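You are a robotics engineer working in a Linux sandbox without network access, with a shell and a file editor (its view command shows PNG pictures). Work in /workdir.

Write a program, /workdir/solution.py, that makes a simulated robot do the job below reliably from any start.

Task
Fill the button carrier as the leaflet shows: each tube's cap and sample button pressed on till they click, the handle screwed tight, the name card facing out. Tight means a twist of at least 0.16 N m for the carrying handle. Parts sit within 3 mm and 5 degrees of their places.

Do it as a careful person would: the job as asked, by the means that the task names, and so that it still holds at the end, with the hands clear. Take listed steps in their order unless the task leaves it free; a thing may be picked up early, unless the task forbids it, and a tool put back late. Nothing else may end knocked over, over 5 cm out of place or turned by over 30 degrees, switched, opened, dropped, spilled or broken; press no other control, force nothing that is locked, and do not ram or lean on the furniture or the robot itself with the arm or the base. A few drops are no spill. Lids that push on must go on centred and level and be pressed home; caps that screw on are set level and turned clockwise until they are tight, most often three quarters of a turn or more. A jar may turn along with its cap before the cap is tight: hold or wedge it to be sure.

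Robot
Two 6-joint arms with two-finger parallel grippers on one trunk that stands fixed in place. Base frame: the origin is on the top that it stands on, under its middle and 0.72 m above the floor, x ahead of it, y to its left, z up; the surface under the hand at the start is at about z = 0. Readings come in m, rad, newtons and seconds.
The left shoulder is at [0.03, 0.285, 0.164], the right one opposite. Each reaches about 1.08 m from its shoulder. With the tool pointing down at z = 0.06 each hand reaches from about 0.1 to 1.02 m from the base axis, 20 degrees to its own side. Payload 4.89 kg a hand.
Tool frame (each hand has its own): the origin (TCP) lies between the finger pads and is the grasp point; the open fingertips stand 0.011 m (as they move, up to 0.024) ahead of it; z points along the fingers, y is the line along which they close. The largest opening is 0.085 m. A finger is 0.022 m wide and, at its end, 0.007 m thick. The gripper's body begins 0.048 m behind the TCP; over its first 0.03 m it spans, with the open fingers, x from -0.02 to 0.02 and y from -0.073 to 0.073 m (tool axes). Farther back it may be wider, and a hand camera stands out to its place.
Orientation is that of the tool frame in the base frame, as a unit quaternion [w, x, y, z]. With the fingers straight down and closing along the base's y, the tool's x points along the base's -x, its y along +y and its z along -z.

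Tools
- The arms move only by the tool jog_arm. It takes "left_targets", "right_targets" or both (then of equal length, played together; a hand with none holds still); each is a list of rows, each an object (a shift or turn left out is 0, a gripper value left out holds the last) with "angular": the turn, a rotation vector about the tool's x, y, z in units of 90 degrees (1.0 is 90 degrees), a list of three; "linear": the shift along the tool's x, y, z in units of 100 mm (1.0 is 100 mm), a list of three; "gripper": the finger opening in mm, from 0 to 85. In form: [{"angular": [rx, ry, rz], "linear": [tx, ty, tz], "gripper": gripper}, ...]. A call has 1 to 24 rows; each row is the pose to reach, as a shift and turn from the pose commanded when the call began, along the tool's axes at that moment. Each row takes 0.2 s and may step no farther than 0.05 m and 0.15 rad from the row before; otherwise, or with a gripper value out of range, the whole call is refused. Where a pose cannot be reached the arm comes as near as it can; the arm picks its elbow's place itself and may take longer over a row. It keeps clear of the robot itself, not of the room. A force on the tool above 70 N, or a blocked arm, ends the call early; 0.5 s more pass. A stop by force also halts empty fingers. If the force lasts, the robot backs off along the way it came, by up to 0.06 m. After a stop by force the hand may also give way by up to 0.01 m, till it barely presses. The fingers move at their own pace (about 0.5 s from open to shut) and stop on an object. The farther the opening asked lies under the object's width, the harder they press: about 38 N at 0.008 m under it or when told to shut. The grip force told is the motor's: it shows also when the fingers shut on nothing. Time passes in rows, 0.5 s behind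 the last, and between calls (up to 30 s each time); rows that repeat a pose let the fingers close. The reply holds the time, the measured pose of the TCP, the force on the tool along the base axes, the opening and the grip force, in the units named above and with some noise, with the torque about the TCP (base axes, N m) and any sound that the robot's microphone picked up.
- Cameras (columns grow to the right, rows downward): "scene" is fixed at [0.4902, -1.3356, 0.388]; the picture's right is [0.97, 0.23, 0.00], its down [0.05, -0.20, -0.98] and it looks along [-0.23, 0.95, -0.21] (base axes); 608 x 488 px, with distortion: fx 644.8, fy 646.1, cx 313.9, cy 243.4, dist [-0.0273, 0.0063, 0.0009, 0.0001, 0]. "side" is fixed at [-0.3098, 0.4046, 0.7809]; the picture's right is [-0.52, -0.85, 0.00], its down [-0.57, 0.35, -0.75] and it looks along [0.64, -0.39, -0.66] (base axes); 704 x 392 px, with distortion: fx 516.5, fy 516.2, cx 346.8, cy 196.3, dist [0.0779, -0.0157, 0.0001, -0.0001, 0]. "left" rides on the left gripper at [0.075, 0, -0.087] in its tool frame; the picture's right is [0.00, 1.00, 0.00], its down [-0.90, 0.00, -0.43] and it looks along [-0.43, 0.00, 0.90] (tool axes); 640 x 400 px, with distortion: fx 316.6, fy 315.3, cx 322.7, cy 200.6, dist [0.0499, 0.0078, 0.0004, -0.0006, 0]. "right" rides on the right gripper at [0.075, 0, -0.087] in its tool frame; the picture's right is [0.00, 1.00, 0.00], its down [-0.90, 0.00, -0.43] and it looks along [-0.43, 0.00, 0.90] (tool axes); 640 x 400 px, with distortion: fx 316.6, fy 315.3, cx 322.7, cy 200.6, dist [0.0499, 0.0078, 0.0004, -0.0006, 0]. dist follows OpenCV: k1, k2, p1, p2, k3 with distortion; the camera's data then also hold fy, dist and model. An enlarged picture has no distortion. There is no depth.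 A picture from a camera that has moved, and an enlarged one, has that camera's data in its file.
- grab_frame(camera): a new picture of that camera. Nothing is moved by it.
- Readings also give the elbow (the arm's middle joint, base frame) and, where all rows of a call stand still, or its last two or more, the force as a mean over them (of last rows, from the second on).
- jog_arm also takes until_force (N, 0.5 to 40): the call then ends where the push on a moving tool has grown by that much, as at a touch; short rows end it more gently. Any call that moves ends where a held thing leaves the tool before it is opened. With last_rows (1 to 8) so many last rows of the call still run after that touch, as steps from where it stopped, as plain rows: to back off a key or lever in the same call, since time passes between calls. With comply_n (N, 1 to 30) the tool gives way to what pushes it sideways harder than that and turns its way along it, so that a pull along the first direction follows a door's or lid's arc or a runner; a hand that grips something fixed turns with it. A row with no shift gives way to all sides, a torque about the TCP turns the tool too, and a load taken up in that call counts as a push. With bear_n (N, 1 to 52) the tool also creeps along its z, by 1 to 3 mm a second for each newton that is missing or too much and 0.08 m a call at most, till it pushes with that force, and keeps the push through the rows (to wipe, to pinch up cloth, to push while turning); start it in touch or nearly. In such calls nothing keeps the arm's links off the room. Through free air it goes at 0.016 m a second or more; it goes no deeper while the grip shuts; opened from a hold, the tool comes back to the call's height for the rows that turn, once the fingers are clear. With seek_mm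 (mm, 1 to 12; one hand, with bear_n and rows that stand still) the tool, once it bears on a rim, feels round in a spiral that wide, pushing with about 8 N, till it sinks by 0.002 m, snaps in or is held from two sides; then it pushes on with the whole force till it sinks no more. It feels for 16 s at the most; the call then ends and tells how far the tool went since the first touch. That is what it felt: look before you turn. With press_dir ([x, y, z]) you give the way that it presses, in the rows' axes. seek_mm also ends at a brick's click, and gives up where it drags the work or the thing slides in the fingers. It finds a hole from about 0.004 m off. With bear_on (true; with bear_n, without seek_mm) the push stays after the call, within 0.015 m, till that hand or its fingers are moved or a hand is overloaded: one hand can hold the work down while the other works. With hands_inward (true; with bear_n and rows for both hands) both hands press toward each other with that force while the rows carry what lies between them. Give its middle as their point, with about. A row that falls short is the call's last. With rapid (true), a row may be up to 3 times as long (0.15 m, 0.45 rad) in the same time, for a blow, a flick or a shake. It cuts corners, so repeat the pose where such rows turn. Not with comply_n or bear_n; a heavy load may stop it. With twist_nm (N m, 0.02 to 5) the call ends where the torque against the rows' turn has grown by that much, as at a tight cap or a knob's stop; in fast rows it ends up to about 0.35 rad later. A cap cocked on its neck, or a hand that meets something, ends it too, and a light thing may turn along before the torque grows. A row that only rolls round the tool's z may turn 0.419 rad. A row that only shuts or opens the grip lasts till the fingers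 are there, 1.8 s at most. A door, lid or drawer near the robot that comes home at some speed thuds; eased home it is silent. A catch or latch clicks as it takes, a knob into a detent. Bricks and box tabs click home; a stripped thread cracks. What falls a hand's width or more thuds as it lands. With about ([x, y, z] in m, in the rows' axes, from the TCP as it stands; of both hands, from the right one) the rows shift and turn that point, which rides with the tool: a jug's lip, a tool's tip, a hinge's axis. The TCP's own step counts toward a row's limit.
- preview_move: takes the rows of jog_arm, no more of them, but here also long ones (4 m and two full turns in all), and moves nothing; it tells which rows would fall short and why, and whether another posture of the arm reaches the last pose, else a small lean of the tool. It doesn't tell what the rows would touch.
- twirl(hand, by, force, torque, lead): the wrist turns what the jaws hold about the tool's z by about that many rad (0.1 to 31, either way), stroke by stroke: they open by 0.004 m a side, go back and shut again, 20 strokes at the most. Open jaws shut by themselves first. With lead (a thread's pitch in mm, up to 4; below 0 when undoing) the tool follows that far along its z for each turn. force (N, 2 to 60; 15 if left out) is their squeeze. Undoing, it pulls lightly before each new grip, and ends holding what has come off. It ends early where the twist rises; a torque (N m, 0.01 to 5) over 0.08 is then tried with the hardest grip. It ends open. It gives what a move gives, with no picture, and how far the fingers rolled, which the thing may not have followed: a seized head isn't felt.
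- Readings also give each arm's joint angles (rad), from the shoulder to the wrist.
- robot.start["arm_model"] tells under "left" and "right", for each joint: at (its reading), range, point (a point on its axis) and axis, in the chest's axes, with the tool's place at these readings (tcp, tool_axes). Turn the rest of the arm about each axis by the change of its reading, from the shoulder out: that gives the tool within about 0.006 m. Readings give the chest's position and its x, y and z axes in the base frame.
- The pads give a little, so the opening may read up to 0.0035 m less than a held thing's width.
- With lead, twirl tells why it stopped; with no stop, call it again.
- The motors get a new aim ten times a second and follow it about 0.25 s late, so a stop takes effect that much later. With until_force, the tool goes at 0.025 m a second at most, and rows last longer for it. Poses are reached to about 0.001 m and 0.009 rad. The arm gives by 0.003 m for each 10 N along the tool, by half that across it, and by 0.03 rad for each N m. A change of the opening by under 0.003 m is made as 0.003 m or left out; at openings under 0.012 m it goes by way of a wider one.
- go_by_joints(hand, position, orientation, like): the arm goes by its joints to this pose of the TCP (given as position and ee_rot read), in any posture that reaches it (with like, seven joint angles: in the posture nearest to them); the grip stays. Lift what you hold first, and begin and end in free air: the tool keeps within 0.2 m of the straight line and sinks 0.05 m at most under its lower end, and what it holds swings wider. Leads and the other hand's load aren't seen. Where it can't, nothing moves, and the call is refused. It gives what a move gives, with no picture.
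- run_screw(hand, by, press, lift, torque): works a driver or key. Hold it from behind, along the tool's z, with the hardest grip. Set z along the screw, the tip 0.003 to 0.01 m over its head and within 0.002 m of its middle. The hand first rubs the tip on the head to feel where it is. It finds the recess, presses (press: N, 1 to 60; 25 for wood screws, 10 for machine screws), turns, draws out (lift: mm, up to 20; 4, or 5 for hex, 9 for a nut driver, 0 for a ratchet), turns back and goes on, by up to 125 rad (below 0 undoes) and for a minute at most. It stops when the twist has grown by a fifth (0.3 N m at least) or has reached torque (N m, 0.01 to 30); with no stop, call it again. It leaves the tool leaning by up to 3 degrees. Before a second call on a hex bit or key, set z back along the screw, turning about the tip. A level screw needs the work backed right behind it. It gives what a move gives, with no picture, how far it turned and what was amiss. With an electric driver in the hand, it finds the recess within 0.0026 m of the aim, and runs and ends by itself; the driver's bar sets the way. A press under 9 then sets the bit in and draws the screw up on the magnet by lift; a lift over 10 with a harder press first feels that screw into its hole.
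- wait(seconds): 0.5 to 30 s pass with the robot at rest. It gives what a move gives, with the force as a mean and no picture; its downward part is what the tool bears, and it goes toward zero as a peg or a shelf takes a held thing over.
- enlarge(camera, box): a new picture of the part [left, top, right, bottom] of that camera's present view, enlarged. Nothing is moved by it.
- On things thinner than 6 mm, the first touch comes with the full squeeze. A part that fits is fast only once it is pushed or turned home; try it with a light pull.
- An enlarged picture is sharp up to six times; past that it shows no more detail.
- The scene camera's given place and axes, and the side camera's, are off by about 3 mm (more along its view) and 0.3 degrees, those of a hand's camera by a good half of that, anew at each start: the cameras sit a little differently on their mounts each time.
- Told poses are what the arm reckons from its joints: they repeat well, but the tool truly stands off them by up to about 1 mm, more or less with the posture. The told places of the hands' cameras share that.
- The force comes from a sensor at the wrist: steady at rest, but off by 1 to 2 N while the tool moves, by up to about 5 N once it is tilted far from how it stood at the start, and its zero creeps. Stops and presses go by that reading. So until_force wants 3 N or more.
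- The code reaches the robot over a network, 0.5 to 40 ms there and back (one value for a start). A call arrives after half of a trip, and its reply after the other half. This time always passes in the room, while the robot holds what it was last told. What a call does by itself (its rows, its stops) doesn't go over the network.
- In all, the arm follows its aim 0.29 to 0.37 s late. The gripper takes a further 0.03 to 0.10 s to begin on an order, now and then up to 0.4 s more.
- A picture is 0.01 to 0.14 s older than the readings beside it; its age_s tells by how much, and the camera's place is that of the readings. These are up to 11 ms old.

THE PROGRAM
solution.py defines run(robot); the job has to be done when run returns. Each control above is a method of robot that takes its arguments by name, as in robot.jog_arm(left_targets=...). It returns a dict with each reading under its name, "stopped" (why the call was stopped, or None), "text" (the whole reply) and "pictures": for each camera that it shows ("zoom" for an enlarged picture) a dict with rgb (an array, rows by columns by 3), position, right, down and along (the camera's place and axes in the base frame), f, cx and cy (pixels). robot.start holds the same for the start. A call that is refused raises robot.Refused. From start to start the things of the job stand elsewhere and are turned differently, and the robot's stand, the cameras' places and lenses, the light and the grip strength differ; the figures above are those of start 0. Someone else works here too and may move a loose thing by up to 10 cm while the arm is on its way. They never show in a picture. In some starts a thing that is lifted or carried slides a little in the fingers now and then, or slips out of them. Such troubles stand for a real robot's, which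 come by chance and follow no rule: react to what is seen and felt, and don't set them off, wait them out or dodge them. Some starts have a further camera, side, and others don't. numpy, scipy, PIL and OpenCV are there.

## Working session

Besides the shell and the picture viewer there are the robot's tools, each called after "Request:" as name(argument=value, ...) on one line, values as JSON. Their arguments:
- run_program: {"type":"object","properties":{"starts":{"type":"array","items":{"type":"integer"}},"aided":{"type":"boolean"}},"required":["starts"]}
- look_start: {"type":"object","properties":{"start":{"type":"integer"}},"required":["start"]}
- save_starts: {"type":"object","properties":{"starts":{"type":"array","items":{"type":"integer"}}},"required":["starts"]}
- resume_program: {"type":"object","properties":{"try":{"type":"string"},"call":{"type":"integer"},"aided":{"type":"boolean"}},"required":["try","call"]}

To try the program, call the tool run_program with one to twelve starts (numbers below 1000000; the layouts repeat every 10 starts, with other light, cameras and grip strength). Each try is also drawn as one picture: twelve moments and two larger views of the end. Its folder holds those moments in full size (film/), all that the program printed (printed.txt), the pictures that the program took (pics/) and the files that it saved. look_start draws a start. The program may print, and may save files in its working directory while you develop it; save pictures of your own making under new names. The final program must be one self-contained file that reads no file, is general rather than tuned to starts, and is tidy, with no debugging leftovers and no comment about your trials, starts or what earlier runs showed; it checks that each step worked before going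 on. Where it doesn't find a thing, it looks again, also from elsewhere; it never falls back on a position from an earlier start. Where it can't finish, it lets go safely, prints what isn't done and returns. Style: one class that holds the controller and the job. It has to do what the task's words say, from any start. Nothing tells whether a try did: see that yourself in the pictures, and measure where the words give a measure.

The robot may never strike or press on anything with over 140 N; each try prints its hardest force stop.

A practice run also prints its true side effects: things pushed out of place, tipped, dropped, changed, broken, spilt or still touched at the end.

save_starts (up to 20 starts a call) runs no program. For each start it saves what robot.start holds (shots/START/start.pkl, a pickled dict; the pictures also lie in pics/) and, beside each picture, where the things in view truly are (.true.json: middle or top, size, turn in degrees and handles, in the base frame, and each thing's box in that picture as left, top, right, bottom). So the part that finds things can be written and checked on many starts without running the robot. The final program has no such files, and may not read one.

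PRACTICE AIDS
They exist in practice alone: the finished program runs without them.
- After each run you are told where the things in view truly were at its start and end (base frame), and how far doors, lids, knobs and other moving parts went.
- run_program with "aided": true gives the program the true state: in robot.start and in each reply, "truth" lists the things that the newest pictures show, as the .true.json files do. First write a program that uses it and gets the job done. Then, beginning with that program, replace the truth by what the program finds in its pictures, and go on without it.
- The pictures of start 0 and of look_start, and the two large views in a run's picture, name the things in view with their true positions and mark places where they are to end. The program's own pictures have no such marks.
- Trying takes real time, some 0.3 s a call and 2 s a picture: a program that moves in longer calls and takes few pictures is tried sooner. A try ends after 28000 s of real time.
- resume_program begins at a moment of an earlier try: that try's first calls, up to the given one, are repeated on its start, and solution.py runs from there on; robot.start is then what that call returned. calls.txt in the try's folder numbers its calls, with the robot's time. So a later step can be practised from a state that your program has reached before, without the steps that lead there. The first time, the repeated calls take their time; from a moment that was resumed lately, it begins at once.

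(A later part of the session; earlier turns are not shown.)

```bash
cd /workdir; cat src/00_head.py src/10_geom.py src/20_view.py
```

```text
"""Fills the button carrier as its leaflet shows."""
import contextlib
import itertools
from types import SimpleNamespace

import cv2
import numpy as np
from numpy.linalg import norm
from scipy.ndimage import uniform_filter1d
from scipy.optimize import least_squares, linear_sum_assignment
from scipy.sparse import coo_matrix
from scipy.sparse.csgraph import dijkstra
from scipy.spatial.transform import Rotation

# ---------------------------------------------------------------- geometry

X, Y, Z = np.eye(3)
DOWN = np.diag([-1.0, 1.0, -1.0])


def turn(axis, angle):
    return Rotation.from_rotvec(np.multiply(axis, angle)).as_matrix()


def unit(v):
    return v / np.maximum(norm(v, axis=-1, keepdims=True), 1e-12)


def wrap(angle):
    return (angle + np.pi) % (2 * np.pi) - np.pi


def at(p, z):
    """The point over p at the height z."""
    return np.array([p[0], p[1], z])


def pointing_down(yaw, tilt=0.0):
    """Tool axes: fingers down, then tilted about the line they close along."""
    return turn(Z, yaw) @ DOWN @ turn(Y, tilt)


def solid(centre, half=(0, 0, 0), radius=0.0, rounding=0.0, axes=np.eye(3)):
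    """A box that is widened sideways by radius and all round by rounding."""
    return np.r_[centre, half, radius, rounding, np.ravel(axes)]


def upright(p, radius, top, foot=0.0):
    return solid(at(p, (top + foot) / 2), (0, 0, (top - foot) / 2), radius)


def capsule(a, b, radius):
    a, b = np.asarray(a, float), np.asarray(b, float)
    z = unit(b - a)
    x = unit(np.cross(z, [0.31, 0.53, 0.79]))
    return solid((a + b) / 2, (0, 0, norm(b - a) / 2), 0, radius, np.c_[x, np.cross(z, x), z])


def distance_to(points, solids):
    """Distance of each point to the nearest of the solids."""
    best = np.full(points.shape[:-1], 9.0)
    for s in solids:
        d = np.abs((points - s[:3]) @ s[8:].reshape(3, 3)) - s[3:6]
        side = np.hypot(np.maximum(d[..., 0], 0), np.maximum(d[..., 1], 0)) - s[6]
        best = np.minimum(best, np.hypot(np.maximum(side, 0), np.maximum(d[..., 2], 0)) - s[7])
    return best


# ---------------------------------------------------------------- the arms

SHOULDER_Z, UPPER_ARM, FOREARM, WRIST_OUT, WRIST_ON, TOOL_LENGTH = 0.164, 0.425, 0.392, 0.134, 0.1, 0.242
FOOT = np.array([0.06, -0.42, 0.0])
MIRROR = {"right": np.array([1.0, 1.0, 1.0]), "left": np.array([1.0, -1.0, 1.0])}
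JOINT_LOW = np.array([-2.9, -1.55, 0.3, -1.05, 0.3, -2.98])
JOINT_HIGH = np.array([2.9, 1.85, 2.8, 4.6, 2.84, 2.98])
CAMERA_AT = np.array([0.075, 0.0, -0.087])
SIGHT = np.array([-0.259, 0.0, 0.966])
HANDS = ("left", "right")
OTHER = {"left": "right", "right": "left"}
LEVER = np.array([0.7, 0.7, 0.5, 0.3, 0.25, 0.1])
PARKED = np.array([[swing, -0.35, 1.45, 1.1, np.pi / 2, 0] for swing in (0.3, 0, -0.3, -0.6, -1.1, -1.7, -2.3, 0.7)]
                  + [[swing, -0.05, 0.55, 0.5, np.pi / 2, 0] for swing in (1.3, 1.6, 1.9, 2.2)])
POST = [upright((0, 0), 0.052, 0.085), solid((-0.025, 0, 0.097), (0.096, 0.03, 0.012)), capsule((-0.008, 0, 0.11), (-0.19, 0, 0.86), 0.024),
        capsule((-0.132, 0, 0.62), (-0.19, 0, 0.86), 0.055), solid((-0.13, 0, 0.87), (0.07, 0.06, 0.04), rounding=0.03)]
FEET = [capsule(FOOT * m + 0.052 * Z, FOOT * m + 0.058 * Z, 0.104) for m in MIRROR.values()]


def arm_axes(q0):
    zero = np.zeros_like(q0)
    return np.stack([np.cos(q0), np.sin(q0), zero], -1), np.stack([-np.sin(q0), np.cos(q0), zero], -1)


def forward(hand, q):
    """TCP, tool axes and the links (end, end, radius) for rows of joint angles."""
    q = np.atleast_2d(q)
    ahead, out = arm_axes(q[:, 0])
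    c = q.T[:, :, None]
    shoulder = FOOT + SHOULDER_Z * Z + 0 * ahead
    elbow = shoulder + UPPER_ARM * (np.cos(c[1]) * Z + np.sin(c[1]) * ahead)
    wrist1 = elbow + FOREARM * (np.cos(c[1] + c[2]) * Z + np.sin(c[1] + c[2]) * ahead)
    pitch = c[1] + c[2] - c[3]
    link = np.cos(pitch) * ahead - np.sin(pitch) * Z
    wrist2 = wrist1 + WRIST_OUT * out
    wrist3 = wrist2 + WRIST_ON * link
    z = np.cos(c[4]) * out - np.sin(c[4]) * (np.cos(pitch) * Z + np.sin(pitch) * ahead)
    x = -np.cos(c[5]) * link - np.sin(c[5]) * np.cross(z, link)
    m = MIRROR[hand]
    links = [(shoulder - 0.15 * Z, shoulder + 0.01 * Z, 0.062),
             (shoulder + 0.04 * out, shoulder + 0.158 * out, 0.06),
             (shoulder + 0.138 * out, elbow + 0.138 * out, 0.052),
             (elbow + 0.027 * out, elbow + 0.15 * out, 0.06),
             (elbow + 0.007 * out, wrist1 + 0.007 * out, 0.042),
             (wrist1 - 0.015 * out, wrist2, 0.043),
             (wrist2 - 0.015 * link, wrist3, 0.043),
             (wrist3 - 0.02 * z, wrist3 + 0.11 * z, 0.043)]
    axes = np.stack([x * m, np.cross(z * m, x * m), z * m], -1)
    return (wrist3 + TOOL_LENGTH * z) * m, axes, [(a * m, b * m, r) for a, b, r in links]


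def inverse(hand, tcp, axes):
    """Joint angles (elbow up) for rows of poses; NaN where there are none."""
    m = MIRROR[hand]
    axes = np.reshape(axes, (-1, 3, 3))
    x, z = axes[:, :, 0] * m, axes[:, :, 2] * m
    wrist3 = np.atleast_2d(tcp) * m - TOOL_LENGTH * z - FOOT - SHOULDER_Z * Z
    x, z = x + 0 * wrist3, z + 0 * wrist3
    reach = np.hypot(wrist3[:, 0], wrist3[:, 1])
    q0 = wrap(np.arctan2(wrist3[:, 1], wrist3[:, 0]) - np.arcsin(np.minimum(WRIST_OUT / reach, 1)))
    ahead, out = arm_axes(q0)
    q4 = np.arccos(np.clip((z * out).sum(1), -1, 1))
    pitch = np.arctan2(-(z * ahead).sum(1), -z[:, 2])
    link = np.cos(pitch)[:, None] * ahead - np.sin(pitch)[:, None] * Z
    wrist1 = wrist3 - WRIST_ON * link
    far, high = (wrist1 * ahead).sum(1), wrist1[:, 2]
    bend = (far ** 2 + high ** 2 - UPPER_ARM ** 2 - FOREARM ** 2) / (2 * UPPER_ARM * FOREARM)
    q2 = np.arccos(np.clip(bend, -1, 1))
    q1 = np.arctan2(far, high) - np.arctan2(FOREARM * np.sin(q2), UPPER_ARM + FOREARM * np.cos(q2))
    q5 = np.arctan2(-(x * np.cross(z, link)).sum(1), -(x * link).sum(1))
    q = np.c_[q0, q1, q2, q1 + q2 - pitch, q4, q5]
    q[~joints_allowed(q) | (reach < WRIST_OUT + 0.03)] = np.nan
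    return q


def joints_allowed(q):
    return np.all((q > JOINT_LOW) & (q < JOINT_HIGH), axis=-1)


def tip_of(width):
    """How far the fingertips stand ahead of the TCP at this opening."""
    return np.sqrt(0.057 ** 2 - (width / 2 - 0.006) ** 2) - 0.0327


def gripper_balls(width):
    """The gripper as balls (x, y, z, radius) in the tool frame."""
    tip, half = tip_of(width), width / 2
    knuckle = np.array([half + 0.022, tip - 0.054])
    crank = np.array([0.056 + 0.12 * width, -0.064 - 0.3 * width])
    balls = [(0, 0, -0.066, 0.022), (0, 0, -0.118, 0.04), (0.083, 0, -0.1, 0.023),
             (0.056, 0, -0.115, 0.014), (-0.042, 0, -0.094, 0.02), (-0.042, 0, -0.112, 0.02)]
    for s in (-1, 1):
        balls += [(0, s * 0.021, -0.084, 0.023), (0, s * (half + 0.012), tip - 0.054, 0.013)]
        for x in (-0.006, 0.006):
            balls += [(1.5 * x, s * (half + 0.003), tip - 0.002, 0.002)]
            balls += [(x, s * (half + r), tip - d, r) for d, r in ((0.005, 0.005), (0.015, 0.0055), (0.026, 0.006), (0.037, 0.007))]
            balls += [(x, s * y, z, 0.008) for y, z in np.linspace(knuckle, crank, 5)]
    return np.array(balls)


def link_balls(links, spacing=0.04):
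    """Links as balls: centres (rows, balls, 3) and radii."""
    centres, radii = [], []
    for a, b, r in links:
        t = np.linspace(0, 1, int(norm(b[0] - a[0]) / spacing) + 2)
        centres.append(a[:, None] + (b - a)[:, None] * t[:, None])
        radii += [r] * len(t)
    return np.concatenate(centres, 1), np.array(radii)


def link_distance(points, link):
    a, b, r = link
    along = (b - a)[:, None]
    t = np.clip(((points - a[:, None]) * along).sum(-1) / (along ** 2).sum(-1), 0, 1)
    return norm(points - a[:, None] - t[..., None] * along, axis=-1) - r


def arm_solids(hand, q):
    tcp, axes, links = forward(hand, q)
    tcp, axes = tcp[0], axes[0]
    return [capsule(a[0], b[0], r + bulge) for (a, b, r), bulge in zip(links, (0, 0, 0.018, 0.005, 0, 0, 0, 0))] + [
        solid(tcp + axes @ [0, 0, -0.05], (0.02, 0.07, 0.075), axes=axes),
        solid(tcp + axes @ [0.022, 0, -0.105], (0.08, 0.04, 0.025), axes=axes)]


def eased(count):
    """Fractions of a move that begins and ends gently."""
    t = np.arange(1, count + 1) / count
    return t * t * (3 - 2 * t)


def cheapest_way(points, cost, first, last):
    """The cells that lead through a lattice from first to last at the least cost per length; None if there are none."""
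    cells = np.pad(np.arange(cost.size).reshape(cost.shape), 1, constant_values=-1)
    a = np.tile(np.arange(cost.size), 5)
    b = np.concatenate([np.roll(cells, step, (0, 1, 2))[1:-1, 1:-1, 1:-1].ravel()
                        for step in ((1, 0, 0), (0, 1, 0), (0, 0, 1), (1, 1, 0), (1, -1, 0))])
    first, last = np.ravel_multi_index(np.transpose([first, last]), cost.shape)
    weight = (norm(points.reshape(-1, 3)[a] - points.reshape(-1, 3)[b], axis=1) + 1e-4) * (cost.flat[a] + cost.flat[b])
    good = (b >= 0) & np.isfinite(weight)
    total, before = dijkstra(coo_matrix((weight[good], (a[good], b[good])), (cost.size, cost.size)).tocsr(), False, first, True)
    if not np.isfinite(total[last]):
        return None
    way = [last]
    while way[-1] != first:
        way.append(before[way[-1]])
    return np.unravel_index(way[::-1], cost.shape)


def resampled(rows, lengths, fractions):
    """Rows at these fractions of a way whose steps have these lengths."""
    marks = np.r_[0, np.cumsum(lengths + 1e-9)]
    return np.stack([np.interp(fractions * marks[-1], marks, column) for column in rows.T], 1)


def paced(way):
    """Evenly timed rows along a way of places and turned angles, its corners rounded and taken slowly."""
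    lengths = norm(np.diff(way * [1, 1, 1, 0.1], axis=0), axis=1)
    fine = resampled(way, lengths, np.linspace(0, 1, int(lengths.sum() / 0.002) + 3))
    steps = np.diff(uniform_filter1d(np.pad(fine, ((5, 5), (0, 0)), "edge"), 11, axis=0, mode="nearest"), axis=0)
    bends = norm(np.gradient(unit(steps * [1, 1, 1, 0.1]), axis=0), axis=1)
    times = np.max([norm(steps[:, :3], axis=1) / 0.022, np.abs(steps[:, 3]) / 0.1, bends / 0.6], 0)
    return resampled(way[0] + np.vstack([np.zeros(4), np.cumsum(steps, 0)]), times, eased(int(1.2 * times.sum()) + 2))

# ---------------------------------------------------------------- pictures

TABLE_TINT = np.array([0.79, 1.0, 1.14])
# For each colour: its hue, how far the hue may be off, and its least saturation.
COLOURS = {"pink": (322, 30, 0.25), "purple": (264, 22, 0.25), "blue": (228, 12, 0.4),
           "teal": (174, 19, 0.38), "yellow": (56, 15, 0.47), "orange": (21, 12, 0.48)}


def make_view(picture, gains=np.ones(3)):
    """A picture with its camera as told."""
    rgb = cv2.GaussianBlur(np.float32(np.asarray(picture["rgb"]) * gains / 255), (0, 0), 0.7)
    lens = np.array([[picture["f"], 0, picture["cx"]], [0, picture.get("fy", picture["f"]), picture["cy"]], [0, 0, 1]])
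    return SimpleNamespace(rgb=rgb, lens=lens, dist=np.array(picture.get("dist", np.zeros(5)), float),
                           eye=np.array(picture["position"], float),
                           axes=np.array([picture["right"], picture["down"], picture["along"]], float).T)


def corrected(view, correction):
    """The view with its camera shifted and turned in its own axes."""
    return SimpleNamespace(**dict(vars(view), eye=view.eye + view.axes @ correction[:3], axes=view.axes @ turn(correction[3:], 1)))


def project(view, points):
    c = (np.asarray(points, float) - view.eye) @ view.axes
    x, y = np.moveaxis(c[..., :2] / np.maximum(c[..., 2:], 1e-3), -1, 0)
    k1, k2, p1, p2, k3 = view.dist
    r2 = np.minimum(x * x + y * y, 3)
    radial = 1 + r2 * (k1 + r2 * (k2 + r2 * k3))
    u = x * radial + 2 * p1 * x * y + p2 * (r2 + 2 * x * x)
    v = y * radial + 2 * p2 * x * y + p1 * (r2 + 2 * y * y)
    return np.stack([u, v], -1) * np.diag(view.lens)[:2] + view.lens[:2, 2]


def in_picture(view, points, border=2):
    pixels, size = project(view, points), np.array(view.rgb.shape[1::-1])
    return np.all((pixels >= border) & (pixels <= size - 1 - border), axis=-1)


def sample(view, points):
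    """The colours that the view shows at these points; black outside the picture."""
    pixels = np.float32(np.clip(project(view, points), -9, 9999))
    grid = pixels.reshape(-1, pixels.shape[-2], 2)
    return cv2.remap(view.rgb, grid[..., 0], grid[..., 1], cv2.INTER_LINEAR).reshape(pixels.shape[:-1] + (3,))


def grid_on(centre, half, step, axes=np.eye(3)):
    """Points of a plane, rows along its first axis and columns along its second."""
    a, b = (np.arange(-h, h + step / 2, step) for h in np.broadcast_to(half, 2))
    return centre + a[:, None, None] * axes[:, 0] + b[:, None] * axes[:, 1]


def white_balance(views):
    """Gains that give the table, which fills most of what lies before the robot, its usual tint."""
    rgb = np.vstack([sample(view, grid_on(0.2 * X, (0.2, 0.5), 0.005)).reshape(-1, 3) for view in views])
    tints = rgb[rgb[:, 1] > 0.2] / rgb[rgb[:, 1] > 0.2, 1:2]
    tint = np.median(tints, axis=0)
    for spread in (0.2, 0.12, 0.08):
        tint = np.median(tints[norm(tints - tint, axis=1) < spread], axis=0)
    return TABLE_TINT / tint


def hsv(rgb):
    return np.moveaxis(cv2.cvtColor(rgb.reshape(-1, 1, 3), cv2.COLOR_RGB2HSV).reshape(rgb.shape), -1, 0)


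def hue_near(hue, middle, spread):
    return np.abs((hue - middle + 180) % 360 - 180) < spread


def is_coloured(rgb, colour):
    hue, saturation, value = hsv(rgb)
    middle, spread, least = COLOURS[colour]
    return hue_near(hue, middle, spread) & (saturation > least * np.where(value > 0.92, 0.75, 1)) & (value > 0.1)


def is_table(rgb):
    hue, saturation, value = hsv(rgb)
    return hue_near(hue, 204, 14) & (saturation > 0.18) & (saturation < 0.46) & (value > 0.2)


def is_light_wood(rgb):
    hue, saturation, value = hsv(rgb)
    return hue_near(hue, 42, 8) & (saturation > 0.2) & (saturation < 0.5) & (value > 0.15)


def is_dark_wood(rgb):
    hue, saturation, value = hsv(rgb)
    return hue_near(hue, 12, 22) & (saturation > 0.08) & (saturation < 0.56) & (value > 0.08) & (value < 0.7)


def is_white(rgb):
    hue, saturation, value = hsv(rgb)
    return (saturation < 0.17) & (value > 0.42)


def is_steel(rgb):
    hue, saturation, value = hsv(rgb)
    return saturation < 0.48


def is_paper(rgb):
    hue, saturation, value = hsv(rgb)
    return (saturation < 0.17) & (value > 0.25)


def whiteness(rgb):
    return 1.7 * rgb.min(-1) - 0.7 * rgb.max(-1)


def patch(x, y, half, border):
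    """A pattern that takes the mean within a rectangle less the mean of its border."""
    beyond = np.maximum(np.abs(x) - half[0], np.abs(y) - half[1])
    inside, around = beyond <= 0, (beyond > 0) & (beyond <= border)
    return inside / inside.sum() - around / around.sum()


def best_match(view, layers, centre, half, size, step, yaws, axes=np.eye(3)):
    """The best score, place and yaw of a thing that reaches size from its middle, within half of centre.

    Each layer is a height, a function that rates colours, and the thing's pattern at that height.
    """
    cells = grid_on(np.zeros(3), step * np.ceil(size / step), step)
    points = grid_on(centre, np.add(half, size), step, axes)
    rated = [np.float32(rate(sample(view, points + height * axes[:, 2]))) for height, rate, _ in layers]
    found = []
    for yaw in yaws:
        x, y, _ = np.moveaxis(cells @ turn(Z, yaw), -1, 0)
        score = sum(cv2.matchTemplate(r, np.float32(layer[2](x, y)), cv2.TM_CCORR) for r, layer in zip(rated, layers))
        row, column = np.array(np.unravel_index(score.argmax(), score.shape)) + len(cells) // 2
        found.append((score.max(), points[row, column], yaw))
    return max(found, key=lambda f: f[0])


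# ---------------------------------------------------------------- fitting outlines

# Each of these rates, for lines of colours that run from inside a thing to outside, where its edge is.

def black_edge(lines):
    return np.gradient(np.sqrt(lines.max(-1)), axis=1)


def white_edge(lines):
    return -np.gradient(np.sqrt(np.maximum(whiteness(lines), 0) + 0.05), axis=1)


def colour_edge(lines):
    root = np.sqrt(lines + 0.01)
    bright = root.mean(-1, keepdims=True)
    return norm(np.gradient(np.concatenate([root / bright, 0.5 * np.log(bright)], -1), axis=1), axis=-1)


def across_of(view, outline):
    """The directions that cross an outline outward, square to the line of sight."""
    points, outward, tangent = outline
    across = unit(np.cross(points - view.eye, tangent))
    return across * np.sign((across * outward).sum(-1, keepdims=True))


def edge_rating(view, outline, gap):
    """For each point of outlines: how clear an edge is there (0 to 1), and the colour just inside."""
    step = gap * across_of(view, outline)
    pairs = np.stack([sample(view, outline[0] - step), sample(view, outline[0] + step)], -2)
    strength = colour_edge(pairs.reshape(-1, 2, 3))[:, 0].reshape(pairs.shape[:-2])
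    return strength / (strength + 0.1) * in_picture(view, outline[0], 6), pairs[..., 0, :]


def scan_across(view, outline, edge, reach, count=33):
    """Lines across an outline: their directions, the steps along them, and the edge's strength (about 1 at best) there."""
    points, tangent, across = outline[0], outline[2], across_of(view, outline)
    steps = np.linspace(-reach, reach, count)
    lines = points[:, None] + across[:, None] * steps[:, None]
    strength = edge(np.mean([sample(view, lines + s * tangent[:, None]) for s in np.linspace(-0.0006, 0.0006, 5)], 0))
    strength = np.maximum(strength, 0) * in_picture(view, lines).all(1)[:, None]
    return across, steps, strength / max(np.percentile(strength.max(1), 70), 1e-6)


def best_shift(view, outline, edge, reach, axes):
    """The shift along the first two axes that lays the outline on the most edges, and how much it stands out."""
    across, steps, strength = scan_across(view, outline, edge, 1.5 * reach, 61)
    shifts = grid_on(np.zeros(3), reach, reach / 20, axes).reshape(-1, 3)
    cells = np.rint((shifts @ across.T - steps[0]) / (steps[1] - steps[0])).astype(int)
    score = np.minimum(strength, 0.6)[np.arange(len(across)), cells].mean(1)
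    return shifts[score.argmax()], score.max() / max(np.median(score), 1e-6)


def find_edges(view, outline, edge, reach):
    """For each point of an outline: the plane through the camera in which its edge lies, and a weight."""
    across, steps, strength = scan_across(view, outline, edge, reach)
    peak, top = strength.argmax(1), strength.max(1)
    share = np.maximum(strength - 0.6 * top[:, None], 0) * (np.abs(np.arange(len(steps)) - peak[:, None]) < 9) + 1e-12
    found = outline[0] + across * (share @ steps / share.sum(1))[:, None]
    weight = (peak > 0) * (peak < len(steps) - 1) * np.minimum(top / 0.5, 1) ** 2
    return unit(np.cross(found - view.eye, outline[2])) @ view.axes, weight


def fit_outlines(scene, guess, edge, reaches, pull=0.0):
    """Fits scene(values) -> [(view, outline), ...] to the pictures; gives the values and the share of edges that agree."""
    values = guess = np.asarray(guess, float)
    for reach in reaches:
        edges = [find_edges(view, outline, edge, reach) for view, outline in scene(values)]
        weights = np.concatenate([weight for _, weight in edges])

        def misses(v):
            return np.concatenate([((outline[0] - view.eye) @ view.axes * planes).sum(1)
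                                   for (view, outline), (planes, _) in zip(scene(v), edges)])

        values = values + least_squares(lambda d: np.r_[misses(values + d) * weights, (values + d - guess) * pull], 0 * values,
                                        loss="cauchy", f_scale=max(reach / 8, 0.0002), x_scale=0.001, gtol=None, max_nfev=15).x
    return values, np.mean((np.abs(misses(values)) < 0.0006) & (weights > 0.2))


def round_outline(view, top, radius, wall=0.0, up=Z, count=60):
    """Points, outward directions and tangents round a cylinder that goes down from top by wall; also for rows of poses."""
    top, up = top[..., None, :], up[..., None, :]
    side = unit(np.cross(up, view.eye - top))
    run = np.arange(0.002, wall, max(wall / 12, 0.002))
    angles = np.r_[np.arange(0.5, count) * 2 * np.pi / count, np.repeat([0.5 * np.pi, 1.5 * np.pi], len(run))][:, None]
    outward = np.cos(angles) * np.cross(side, up) + np.sin(angles) * side
    foot = (np.cos(angles) > 0) == ((up * (view.eye - top)).sum(-1, keepdims=True) > 0)
    rim = np.arange(len(angles))[:, None] < count
    depth = np.where(rim, wall * foot, np.r_[np.zeros(count), run, run][:, None])
    return top + radius * outward - depth * up, outward + up * rim * (1 - 2 * foot) * (wall > 0), np.where(rim, np.cross(up, outward), up)


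def box_outline(centre, axes, half, runs):
    """The same for a rectangle; runs gives for its +x, +y, -x and -y side where along it the points lie."""
    sides = zip((X, Y, -X, -Y), (Y, X, Y, X), runs)
    rows = [(out * np.r_[half, 0] + s * along, out, along) for out, along, run in sides for s in run]
    points, outward, tangent = np.array(rows).transpose(1, 0, 2) @ axes.T
    return centre + points, outward, tangent


def box_silhouette(eye, half):
    """The same for a box as seen from eye, all in the box's own axes."""
    rows, e = [], np.eye(3)
    for (i, k), a, b in itertools.product(itertools.combinations(range(3), 2), (-1, 1), (-1, 1)):
        if (a * eye[i] > half[i]) != (b * eye[k] > half[k]):
            out, along = a * e[i] + b * e[k], 3 - i - k
            run = np.linspace(-1, 1, 8 + int(300 * half[along])) * max(half[along] - 0.002, 0.0002)
            rows += [(out * half + s * e[along], out, e[along]) for s in run]
    return np.array(rows).transpose(1, 0, 2)


def joined(outlines):
    return [np.concatenate(each, -2) for each in zip(*outlines)]
```

```bash
cd /workdir; cat src/30_find.py src/35_fallen.py
```

```text
# ---------------------------------------------------------------- finding the things

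CARRIER_HALF, CARRIER_TOP = np.array([0.072, 0.1]), 0.03
HOLES = np.array([(0.042 * row, 0.068 * column, 0) for row in (1, -1) for column in (1, 0, -1)])
CARD_HALF, CARD_TOP = np.array([0.001, 0.042, 0.025]), 0.058
PLATE_HALF, PLATE_AT, PLATE_TOP = (0.03, 0.105), -0.045, 0.008
LEAFLET_HALF, LEAFLET_LEAN = np.array([0.15, 0.212, 0.002]), np.radians(30)
PLAN_AT, PLAN_SCALE = np.array([0.046, -0.136, 0.0]), 0.427
# Round parts: radius, height, the height of the top at the start, and the rings that show in a picture.
# A ring is its radius, its depth under the top, and how far its wall goes down from there.
ROUND = {
    "tube": SimpleNamespace(radius=0.0145, height=0.095, top=0.1, rings=[(0.0131, 0.0021, 0.0039), (0.0128, 0.0016, 0)]),
    "cap": SimpleNamespace(radius=0.0185, height=0.019, top=0.019, rings=[(0.0178, 0.001, 0.018), (0.0038, 0, 0)]),
    "button": SimpleNamespace(radius=0.0115, height=0.013, top=0.024, rings=[(0.0109, 0.0012, 0.0051), (0.0087, 0, 0)]),
    "handle": SimpleNamespace(radius=0.016, height=0.141, top=0.148, rings=[(0.016, 0.004, 0.017), (0.0123, 0, 0)])}


def finger_outline(tcp, axes, width):
    half, tip = width / 2, tip_of(width)
    rows = []
    for s in (-1, 1):
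        rows += [((x, s * half, tip), Z, X) for x in np.linspace(-0.005, 0.005, 8)]
        rows += [((-0.011, s * half, tip - z), -X, Z) for z in np.linspace(0.006, 0.022, 8)]
        rows += [((0.0095, s * (half + y), tip - 0.0015), Z, Y) for y in np.linspace(0.0015, 0.0055, 8)]
    points, outward, tangent = np.array(rows).transpose(1, 0, 2) @ axes.T
    return tcp + points, outward, tangent


def ring_share(mask, inner, outer):
    """For each cell: the share of the ring around it, given in cells, that lies in the mask."""
    n = int(outer)
    r = np.hypot(*np.mgrid[-n:n + 1, -n:n + 1])
    ring = np.float32((r >= inner) & (r <= outer))
    return cv2.filter2D(np.float32(mask), -1, ring / ring.sum(), borderType=cv2.BORDER_CONSTANT)


def is_part(rgb, kind, colour):
    return is_white(rgb) if kind == "tube" else is_dark_wood(rgb) if kind == "handle" else is_coloured(rgb, colour)


def find_round(view, kind, colour, top, half):
    """Places near top (the middle of its top face) where such a round part shows, the likeliest first."""
    shape = ROUND[kind]
    step, below = shape.radius / 9, np.dot(shape.rings[0], [0, 1, 0.5]) * Z
    points = grid_on(top - below, np.add(half, 2 * shape.radius), step)
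    rgb = sample(view, points)
    mask = is_part(rgb, kind, colour)
    score = (ring_share(mask, 6.5, 8) if kind == "cap" else ring_share(mask, 0, 7.5)) - 2 * ring_share(mask | ~in_picture(view, points), 13, 16)
    if kind in ("cap", "button") and top[2] < 0.03:
        score *= np.minimum(ring_share(is_table(rgb) | is_light_wood(rgb), 13, 16) / 0.45, 1)
    score[:17], score[-17:], score[:, :17], score[:, -17:] = 0, 0, 0, 0
    found = []
    while score.max() > 0.55 and len(found) < 12:
        around = norm(points - points.reshape(-1, 3)[score.argmax()], axis=-1) < 2 * shape.radius
        found.append(points[around & (score > 0.85 * score.max())].mean(0) + below)
        score[around] = 0
    return found


def top_outline(view, kind, top, up=Z, wider=0.0):
    """The outline of a round part that is seen from over its top."""
    return joined([round_outline(view, top - depth * up, radius + wider, wall, up, int(4000 * radius))
                   for radius, depth, wall in ROUND[kind].rings])


def fit_round(view, kind, top):
    """The middle of an upright round part's top face, from its outline; None if the outline isn't there."""
    def scene(v):
        return [(view, top_outline(view, kind, top + at(v, 0), wider=v[2]))]

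    shift, clarity = best_shift(*scene(np.zeros(3))[0], colour_edge, 0.005, np.eye(3))
    narrow = max(0.0012, 2.5 * norm(top - view.eye) / view.lens[0, 0])
    v, share = fit_outlines(scene, shift, colour_edge, (narrow, narrow), pull=[0, 0, 2])
    fit_round.last = v, share, clarity
    return top + at(v, 0) if clarity > 1.6 and share > 0.45 else None


def find_slide(view, kind, top, up, across):
    """How far a round part has slid between pads that close along across."""
    slides = np.array(list(itertools.product(np.arange(-8, 9) * 0.00025, np.arange(-3, 4) * 0.0003, np.arange(-32, 13) * 0.0005)))
    shifts = slides @ [np.cross(across, Z), across, Z]
    points, outward, tangent = top_outline(view, kind, top, up)
    score = edge_rating(view, (points + shifts[:, None], outward, tangent), 0.0003)[0].mean(1)
    best = (score - 0.02 * (slides[:, 0] / 0.001) ** 2).argmax()
    find_slide.last = score[best] / np.median(score)
    return shifts[best] * (score[best] > 1.4 * np.median(score))


def label_votes(view, top):
    """How much of each colour the side of a tube shows."""
    toward = unit((view.eye - top) * [1, 1, 0])
    side = np.array([turn(Z, a) @ toward for a in np.linspace(-0.7, 0.7, 7)])
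    points = top + 0.0145 * side - np.linspace(0.02, 0.042, 12)[:, None, None] * Z
    slant = norm((view.eye - top)[:2]) / (view.eye - top)[2]
    return np.array([is_coloured(sample(view, points), colour).mean() for colour in COLOURS]) * (0.12 < slant < 0.9)


def carrier_outline(view, place):
    """The carrier's rim, its foot and its holes."""
    axes = turn(Z, place[2])
    long, short = np.linspace(-0.085, 0.085, 60), np.linspace(-0.058, 0.058, 40)
    rims = [box_outline(at(place, z), axes, CARRIER_HALF, (long, short, long[np.abs(long) > 0.055], short)) for z in (CARRIER_TOP - 0.0006, 0.0006)]
    return joined(rims + [round_outline(view, at(place, CARRIER_TOP) + axes @ hole, 0.0163, count=30) for hole in HOLES])


def fit_carrier(view, place, blinds=()):
    """The carrier's x, y and yaw, with its card holder on its -x side; None if it isn't near place."""
    points, outward, _ = carrier_outline(view, place)
    lines = points + np.linspace(0.02, 0.9, 45)[:, None, None] * (view.eye - points)
    seen = (distance_to(lines, blinds).min(0) > 0.002) & ((points[:, 2] > 0.01) | ((outward * (view.eye - points)).sum(1) > 0.02))
    seen &= in_picture(view, points, 10)
    if seen.sum() < 60:
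        return None

    def scene(v):
        return [(view, [each[seen] for each in carrier_outline(view, v)])]

    place = place + best_shift(*scene(place)[0], colour_edge, 0.006, np.eye(3))[0]
    narrow = max(0.0012, 2 * norm(at(place, CARRIER_TOP) - view.eye) / view.lens[0, 0])
    place, share = fit_outlines(scene, place, colour_edge, (2 * narrow, narrow, narrow))
    clarity = best_shift(*scene(place)[0], colour_edge, 0.006, np.eye(3))[1]
    fit_carrier.last = share, clarity
    return place if clarity > 1.55 else None


def find_carrier(view, near, half):
    layer = CARRIER_TOP, lambda rgb: 1.0 * is_dark_wood(rgb) - is_table(rgb), lambda x, y: patch(x, y, CARRIER_HALF, 0.012)
    _, middle, yaw = best_match(view, [layer], at(near, 0), half, 0.14, 0.003, np.radians(np.arange(-90, 90, 3)))
    place = fit_carrier(view, at(middle, yaw))
    if place is None:
        return None
    axes = turn(Z, place[2])
    brass = [1 - is_table(sample(view, grid_on(at(place, 0.02) + s * 0.083 * axes[:, 0], (0.003, 0.04), 0.002, axes))).mean() for s in (-1, 1)]
    return place + [0, 0, np.pi * (brass[1] > brass[0] + 0.4)]


def find_leaflet(view):
    """The middle of the leaflet's lower edge and its axes (up the sheet, to its left, out of it), or None."""
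    def foot(x, y):
        sheet = (x > 0) & (x < 0.012) & (np.abs(y) < LEAFLET_HALF[1])
        table = (x > -0.015) & (x < 0.012) & (np.abs(y) < LEAFLET_HALF[1] + 0.015) & ~sheet
        return sheet / sheet.sum() - table / table.sum()

    layer = 0.002, lambda rgb: 1.0 * is_paper(rgb) - is_table(rgb), foot
    score, middle, yaw = best_match(view, [layer], np.array([0.38, -0.3, 0]), (0.15, 0.25), 0.23, 0.003, np.radians(np.arange(-40, 41)))
    return (middle, turn(Z, yaw) @ turn(Y, LEAFLET_LEAN - np.pi / 2)) if score > 1.2 else None


def read_plan(view, middle, axes):
    """The colour of each hole, from the leaflet's drawing of the carrier from above; None if it can't be read."""
    layer = 0.0, lambda rgb: ~is_paper(rgb) | (rgb.max(-1) < 0.3), lambda x, y: patch(x, y, PLAN_SCALE * CARRIER_HALF, 0.006)
    score, middle, yaw = best_match(view, [layer], middle, 0.03, 0.06, 0.001, np.radians(np.arange(-4, 5, 2)), axes)
    spots = np.array([grid_on(middle + PLAN_SCALE * axes @ turn(Z, yaw) @ hole, 0.005, 0.001, axes) for hole in HOLES])
    rgb = sample(view, spots)
    votes = np.array([is_coloured(rgb, colour).mean((1, 2)) for colour in COLOURS]).T
    holes, colours = linear_sum_assignment(-votes)
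    read_plan.last = score, votes
    return [list(COLOURS)[i] for i in colours] if score > 0.5 and votes[holes, colours].min() > 0.2 else None


def find_wall(view):
    """How far the table is seen to go to the left, where a wall stands."""
    points = grid_on(np.array([0.35, 0.6, 0]), (0.12, 0.3), 0.004)
    table = is_table(sample(view, points)).mean(0) > 0.5
    return points[0, np.cumsum(2 * table - 1).argmax(), 1]


def find_card(view, near, half):
    """The middle of the card's top edge and its axes (across, along and up), with the handle's cup on its -y side; or None."""
    plate = PLATE_TOP, is_light_wood, lambda x, y: patch(x, y - PLATE_AT, PLATE_HALF, 0.008)
    edge = CARD_TOP, whiteness, lambda x, y: 2 * patch(x, y, (0.0012, CARD_HALF[1]), 0.004)
    score, middle, yaw = best_match(view, [plate, edge], at(near, 0), half, 0.17, 0.0015, np.radians(np.arange(0, 360, 3)))
    find_card.last = score
    return (at(middle, CARD_TOP), turn(Z, yaw)) if score > 0.6 else None


def fit_card(view, top, axes, tips=(0.0,)):
    """The same more exactly, from the outline of the card's upper part; it may stand tipped on a corner by about one of these angles."""
    half = CARD_HALF * [1, 1, 0.7]
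    outline = box_silhouette((view.eye - top) @ axes + half[2] * Z, half)
    outline = outline[:, outline[0, :, 2] > 0.001 - half[2]]
    outline[0, :, 2] -= half[2]

    def pose(v):
        return top + axes @ at(v, CARD_HALF[1] * abs(v[3])), turn(Z, v[2]) @ axes @ turn(X, v[3])

    def scene(v):
        points, outward, tangent = outline @ pose(v)[1].T
        return [(view, (pose(v)[0] + points, outward, tangent))]

    fits = []
    for tip in tips:
        v = np.array([0, -0.03 * tip, 0, tip])
        for reach in (0.004, 0.012):
            v[:3] += best_shift(*scene(v)[0], white_edge, reach, axes)[0] @ axes
            v, share = fit_outlines(scene, v, white_edge, (0.003, 0.0015, 0.0012))
            fits.append((share, v.copy()))
    share, v = max(fits, key=lambda fit: fit[0])
    fit_card.last = v, share
    edge = pose(v)[0] + np.linspace(-0.038, 0.038, 39)[:, None] * pose(v)[1][:, 1]
    behind = 0.003 * np.sign((top - view.eye) @ axes[:, 0]) * axes[:, 0]
    shine = whiteness(sample(view, edge)) - np.maximum(whiteness(sample(view, edge + behind)), 0)
    return pose(v) if share > 0.78 and np.percentile(shine, 25) > 0.12 else None


def printed_side(view, top, axes):
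    """On which side along its x the card has writing, told from the face that the view shows."""
    side = np.sign((view.eye - top) @ axes[:, 0])
    shade = sample(view, grid_on(top + axes @ [side * CARD_HALF[0], 0, -0.016], (0.032, 0.008), 0.0004, axes[:, 1:])).mean(-1)
    paper = cv2.morphologyEx(shade, cv2.MORPH_CLOSE, np.ones((15, 1)))
    printed_side.last = np.mean(shade < 0.8 * paper)
    return side if np.mean(shade < 0.8 * paper) > 0.04 else -side


# ---------------------------------------------------------------- finding what has fallen

# The cylinders that make up each round part, its plainest one first: radius, depth under the part's top, length, what it
# looks like, the end of the part that has to face the camera for it to show (1 the top, -1 the foot, 0 either), and its weight.
PIECES = {"tube": [(0.0147, 0.02, 0.022, "part", 0, 0.5), (0.0131, 0.0021, 0.0039, "white", 0, 0.6),
                   (0.0145, 0.004, 0.091, "any", 0, 0.35), (0.0112, 0.044, 0.047, "part", 0, 0.25)],
          "cap": [(0.018, 0.001, 0.018, "part", 0, 0.75), (0.0027, 0.001, 0, "any", 1, 0.25), (0.0162, 0.019, 0, "any", -1, 0.25)],
          "button": [(0.011, 0.0012, 0.0051, "part", 0, 0.75), (0.0085, 0, 0, "part", 1, 0.25), (0.0025, 0.0065, 0.0065, "part", -1, 0.25)],
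          "handle": [(0.0157, 0.0035, 0.0175, "part", 0, 0.6), (0.005, 0.026, 0.094, "steel", 0, 0.6), (0.008, 0.121, 0.02, "steel", 0, 0.2)]}
# The tilts in degrees at which a part most often comes to rest.
RESTING = {"tube": (0, 90, 180), "cap": (0, 90, 180), "button": (0, 32, 90, 180), "handle": (0, 86)}
HEIGHTS = np.arange(0.002, 0.175, 0.004)


def heart_depth(kind):
    """How deep under a part's top the middle of its plainest piece lies."""
    return np.dot(PIECES[kind][0][1:3], [1, 0.5])


def is_like(rgb, part):
    return is_coloured(rgb, part.colour) if part.colour else is_dark_wood(rgb) if part.kind == "handle" else is_white(rgb)


def stray_rays(view, part):
    """For each patch that looks like the part: points on the line of sight to it, from the table upward."""
    mask = cv2.morphologyEx(np.uint8(is_like(view.rgb, part)), cv2.MORPH_OPEN, np.ones((3, 3)))
    _, _, stats, middles = cv2.connectedComponentsWithStats(mask)
    rays = []
    for area, middle in zip(stats[1:, cv2.CC_STAT_AREA], middles[1:]):
        flat = cv2.undistortPoints(middle[None, None], view.lens, view.dist)[0, 0]
        sight = view.axes @ np.r_[flat, 1]
        depths = (HEIGHTS - view.eye[2]) / min(sight[2], -1e-3)
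        if sight[2] < -0.4 and 7e-5 < area * (depths[0] / view.lens[0, 0]) ** 2 < 0.008:
            rays.append(view.eye + depths[:, None] * sight)
    return rays


def likely_hearts(views, part, places):
    """Those of the places at which the views agree most on a patch of the part's colour and size."""
    radius, filled = PIECES[part.kind][0][0], 0
    for view in views:
        mask, size = is_like(view.rgb, part), radius * view.lens[0, 0] / norm(places.mean(0) - view.eye)
        blobs = ring_share(mask, 0, 0.8 * size) - 0.5 * ring_share(mask, 1.5 * size, 2 * size)
        pixels = np.int32(np.clip(project(view, places), 0, np.array(mask.shape[::-1]) - 1))
        filled = filled + blobs[pixels[:, 1], pixels[:, 0]] * in_picture(view, places)
    hearts = []
    for _ in range(24):
        hearts.append(places[filled.argmax()])
        filled = np.where(norm(places - hearts[-1], axis=1) < 0.6 * radius, 0, filled)
    return np.array(hearts)


def rate_poses(views, part, hearts, ups, gap):
    """How well the views show a round part in each of these poses."""
    scores = np.zeros((len(views), len(hearts)))
    for (score, view), (radius, depth, wall, looks, end, weight) in itertools.product(zip(scores, views), PIECES[part.kind]):
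        tops = hearts + (heart_depth(part.kind) - depth) * ups
        pixel = norm(tops[0] - view.eye) / view.lens[0, 0]
        count = 8 if wall > 0.04 else 24
        outline = round_outline(view, tops, radius, wall, ups, count)
        clear, inside = edge_rating(view, outline, min(max(gap, 1.6 * pixel), radius / 2))
        if looks != "any":
            base = 0.2 if part.colour else 0.0
            clear = (base + (1 - base) * clear) * (is_like(inside, part) if looks == "part" else {"white": is_white, "steel": is_steel}[looks](inside))
        if part.kind == "handle":
            # The handle looks much like the carrier, so an edge counts only along with the one opposite.
            opposite = np.concatenate([np.roll(each, each.shape[1] // 2, 1) for each in np.split(clear, [count], 1)], 1)
            clear = np.sqrt(clear * opposite)
        score += weight * clear.mean(1) * (end * (ups * (view.eye - tops)).sum(1) >= 0)
    return np.sqrt(scores).mean(0) ** 2


def at_rest(ups, kind):
    """The nearest directions in which the top of a resting part faces."""
    tilts = np.radians(RESTING[kind])
    tilt = tilts[np.abs(np.arccos(np.clip(ups[:, 2:], -1, 1)) - tilts).argmin(1), None]
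    return np.sin(tilt) * unit(ups * [1, 1, 0]) + np.cos(tilt) * Z


def fit_fallen(views, part, near, taken, nests):
    """The top and the axes of a round part that lies in any pose near a point, and how well it shows there.

    It keeps out of the solids that are taken, but for nests: places of its top where it may have come to stand upright.
    """
    def is_free(hearts):
        return (distance_to(hearts, taken) > 0.65 * core) | (norm(hearts[:, None] - nests, axis=-1).min(1) < 0.007)

    def rate(hearts, ups):
        resting = norm(at_rest(ups, part.kind) - ups, axis=1) < 1e-6
        return rate_poses(views, part, hearts, ups, gap) * (1 + 0.1 * resting) * is_free(hearts)

    random, depth = np.random.default_rng(0), heart_depth(part.kind)
    core, nests = min(depth, ROUND[part.kind].radius), np.array(nests) - depth * Z
    lever = max(ROUND[part.kind].radius, ROUND[part.kind].height / 2.5)
    places = (grid_on(at(near, 0), 0.08, 0.004)[:, :, None] + HEIGHTS[:, None] * Z).reshape(-1, 3)
    hearts = np.repeat(likely_hearts(views, part, places[is_free(places)]), 250, 0)
    ups = np.vstack([unit(random.normal(size=hearts.shape)), [Z] * len(nests)])
    hearts = np.vstack([hearts, nests])
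    for gap, count in ((0.006, 120), (0.003, 60), (0.0015, 30), (0.0008, 15), (0.0005, 10)):
        best = np.argsort(-rate(hearts, ups))[:count]
        hearts, ups = np.vstack([hearts[best]] * 2), np.vstack([ups[best], -ups[best]])
        score = rate(hearts, ups)
        for step in range(30):
            shift, lean = gap * random.normal(size=(2, 2 * count, 3)) * random.random((2, 2 * count, 1)) ** 2
            leaned = unit(ups + lean / lever)
            tried = hearts + shift, at_rest(leaned, part.kind) if step % 2 and gap < 0.003 else leaned
            rating = rate(*tried)
            better = rating > score
            hearts[better], ups[better], score[better] = tried[0][better], tried[1][better], rating[better]
    heart, up = hearts[score.argmax()], ups[score.argmax()]
    return heart + depth * up, turn(Z, np.arctan2(up[1], up[0])) @ turn(Y, np.arccos(up[2])), score.max()


def refit_fallen(view, part):
    """The top of a fallen round part, more exactly from one close view; None if it isn't there any more."""
    up, shifts = part.axes[:, 2], grid_on(np.zeros(3), 0.004, 0.00025).reshape(-1, 3)
    score = rate_poses([view], part, part.top - heart_depth(part.kind) * up + shifts, up + 0 * shifts, 0.0005)
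    refit_fallen.last = score.max(), np.median(score)
    return part.top + shifts[score.argmax()] if score.max() > 1.3 * np.median(score) + 0.03 else None
```

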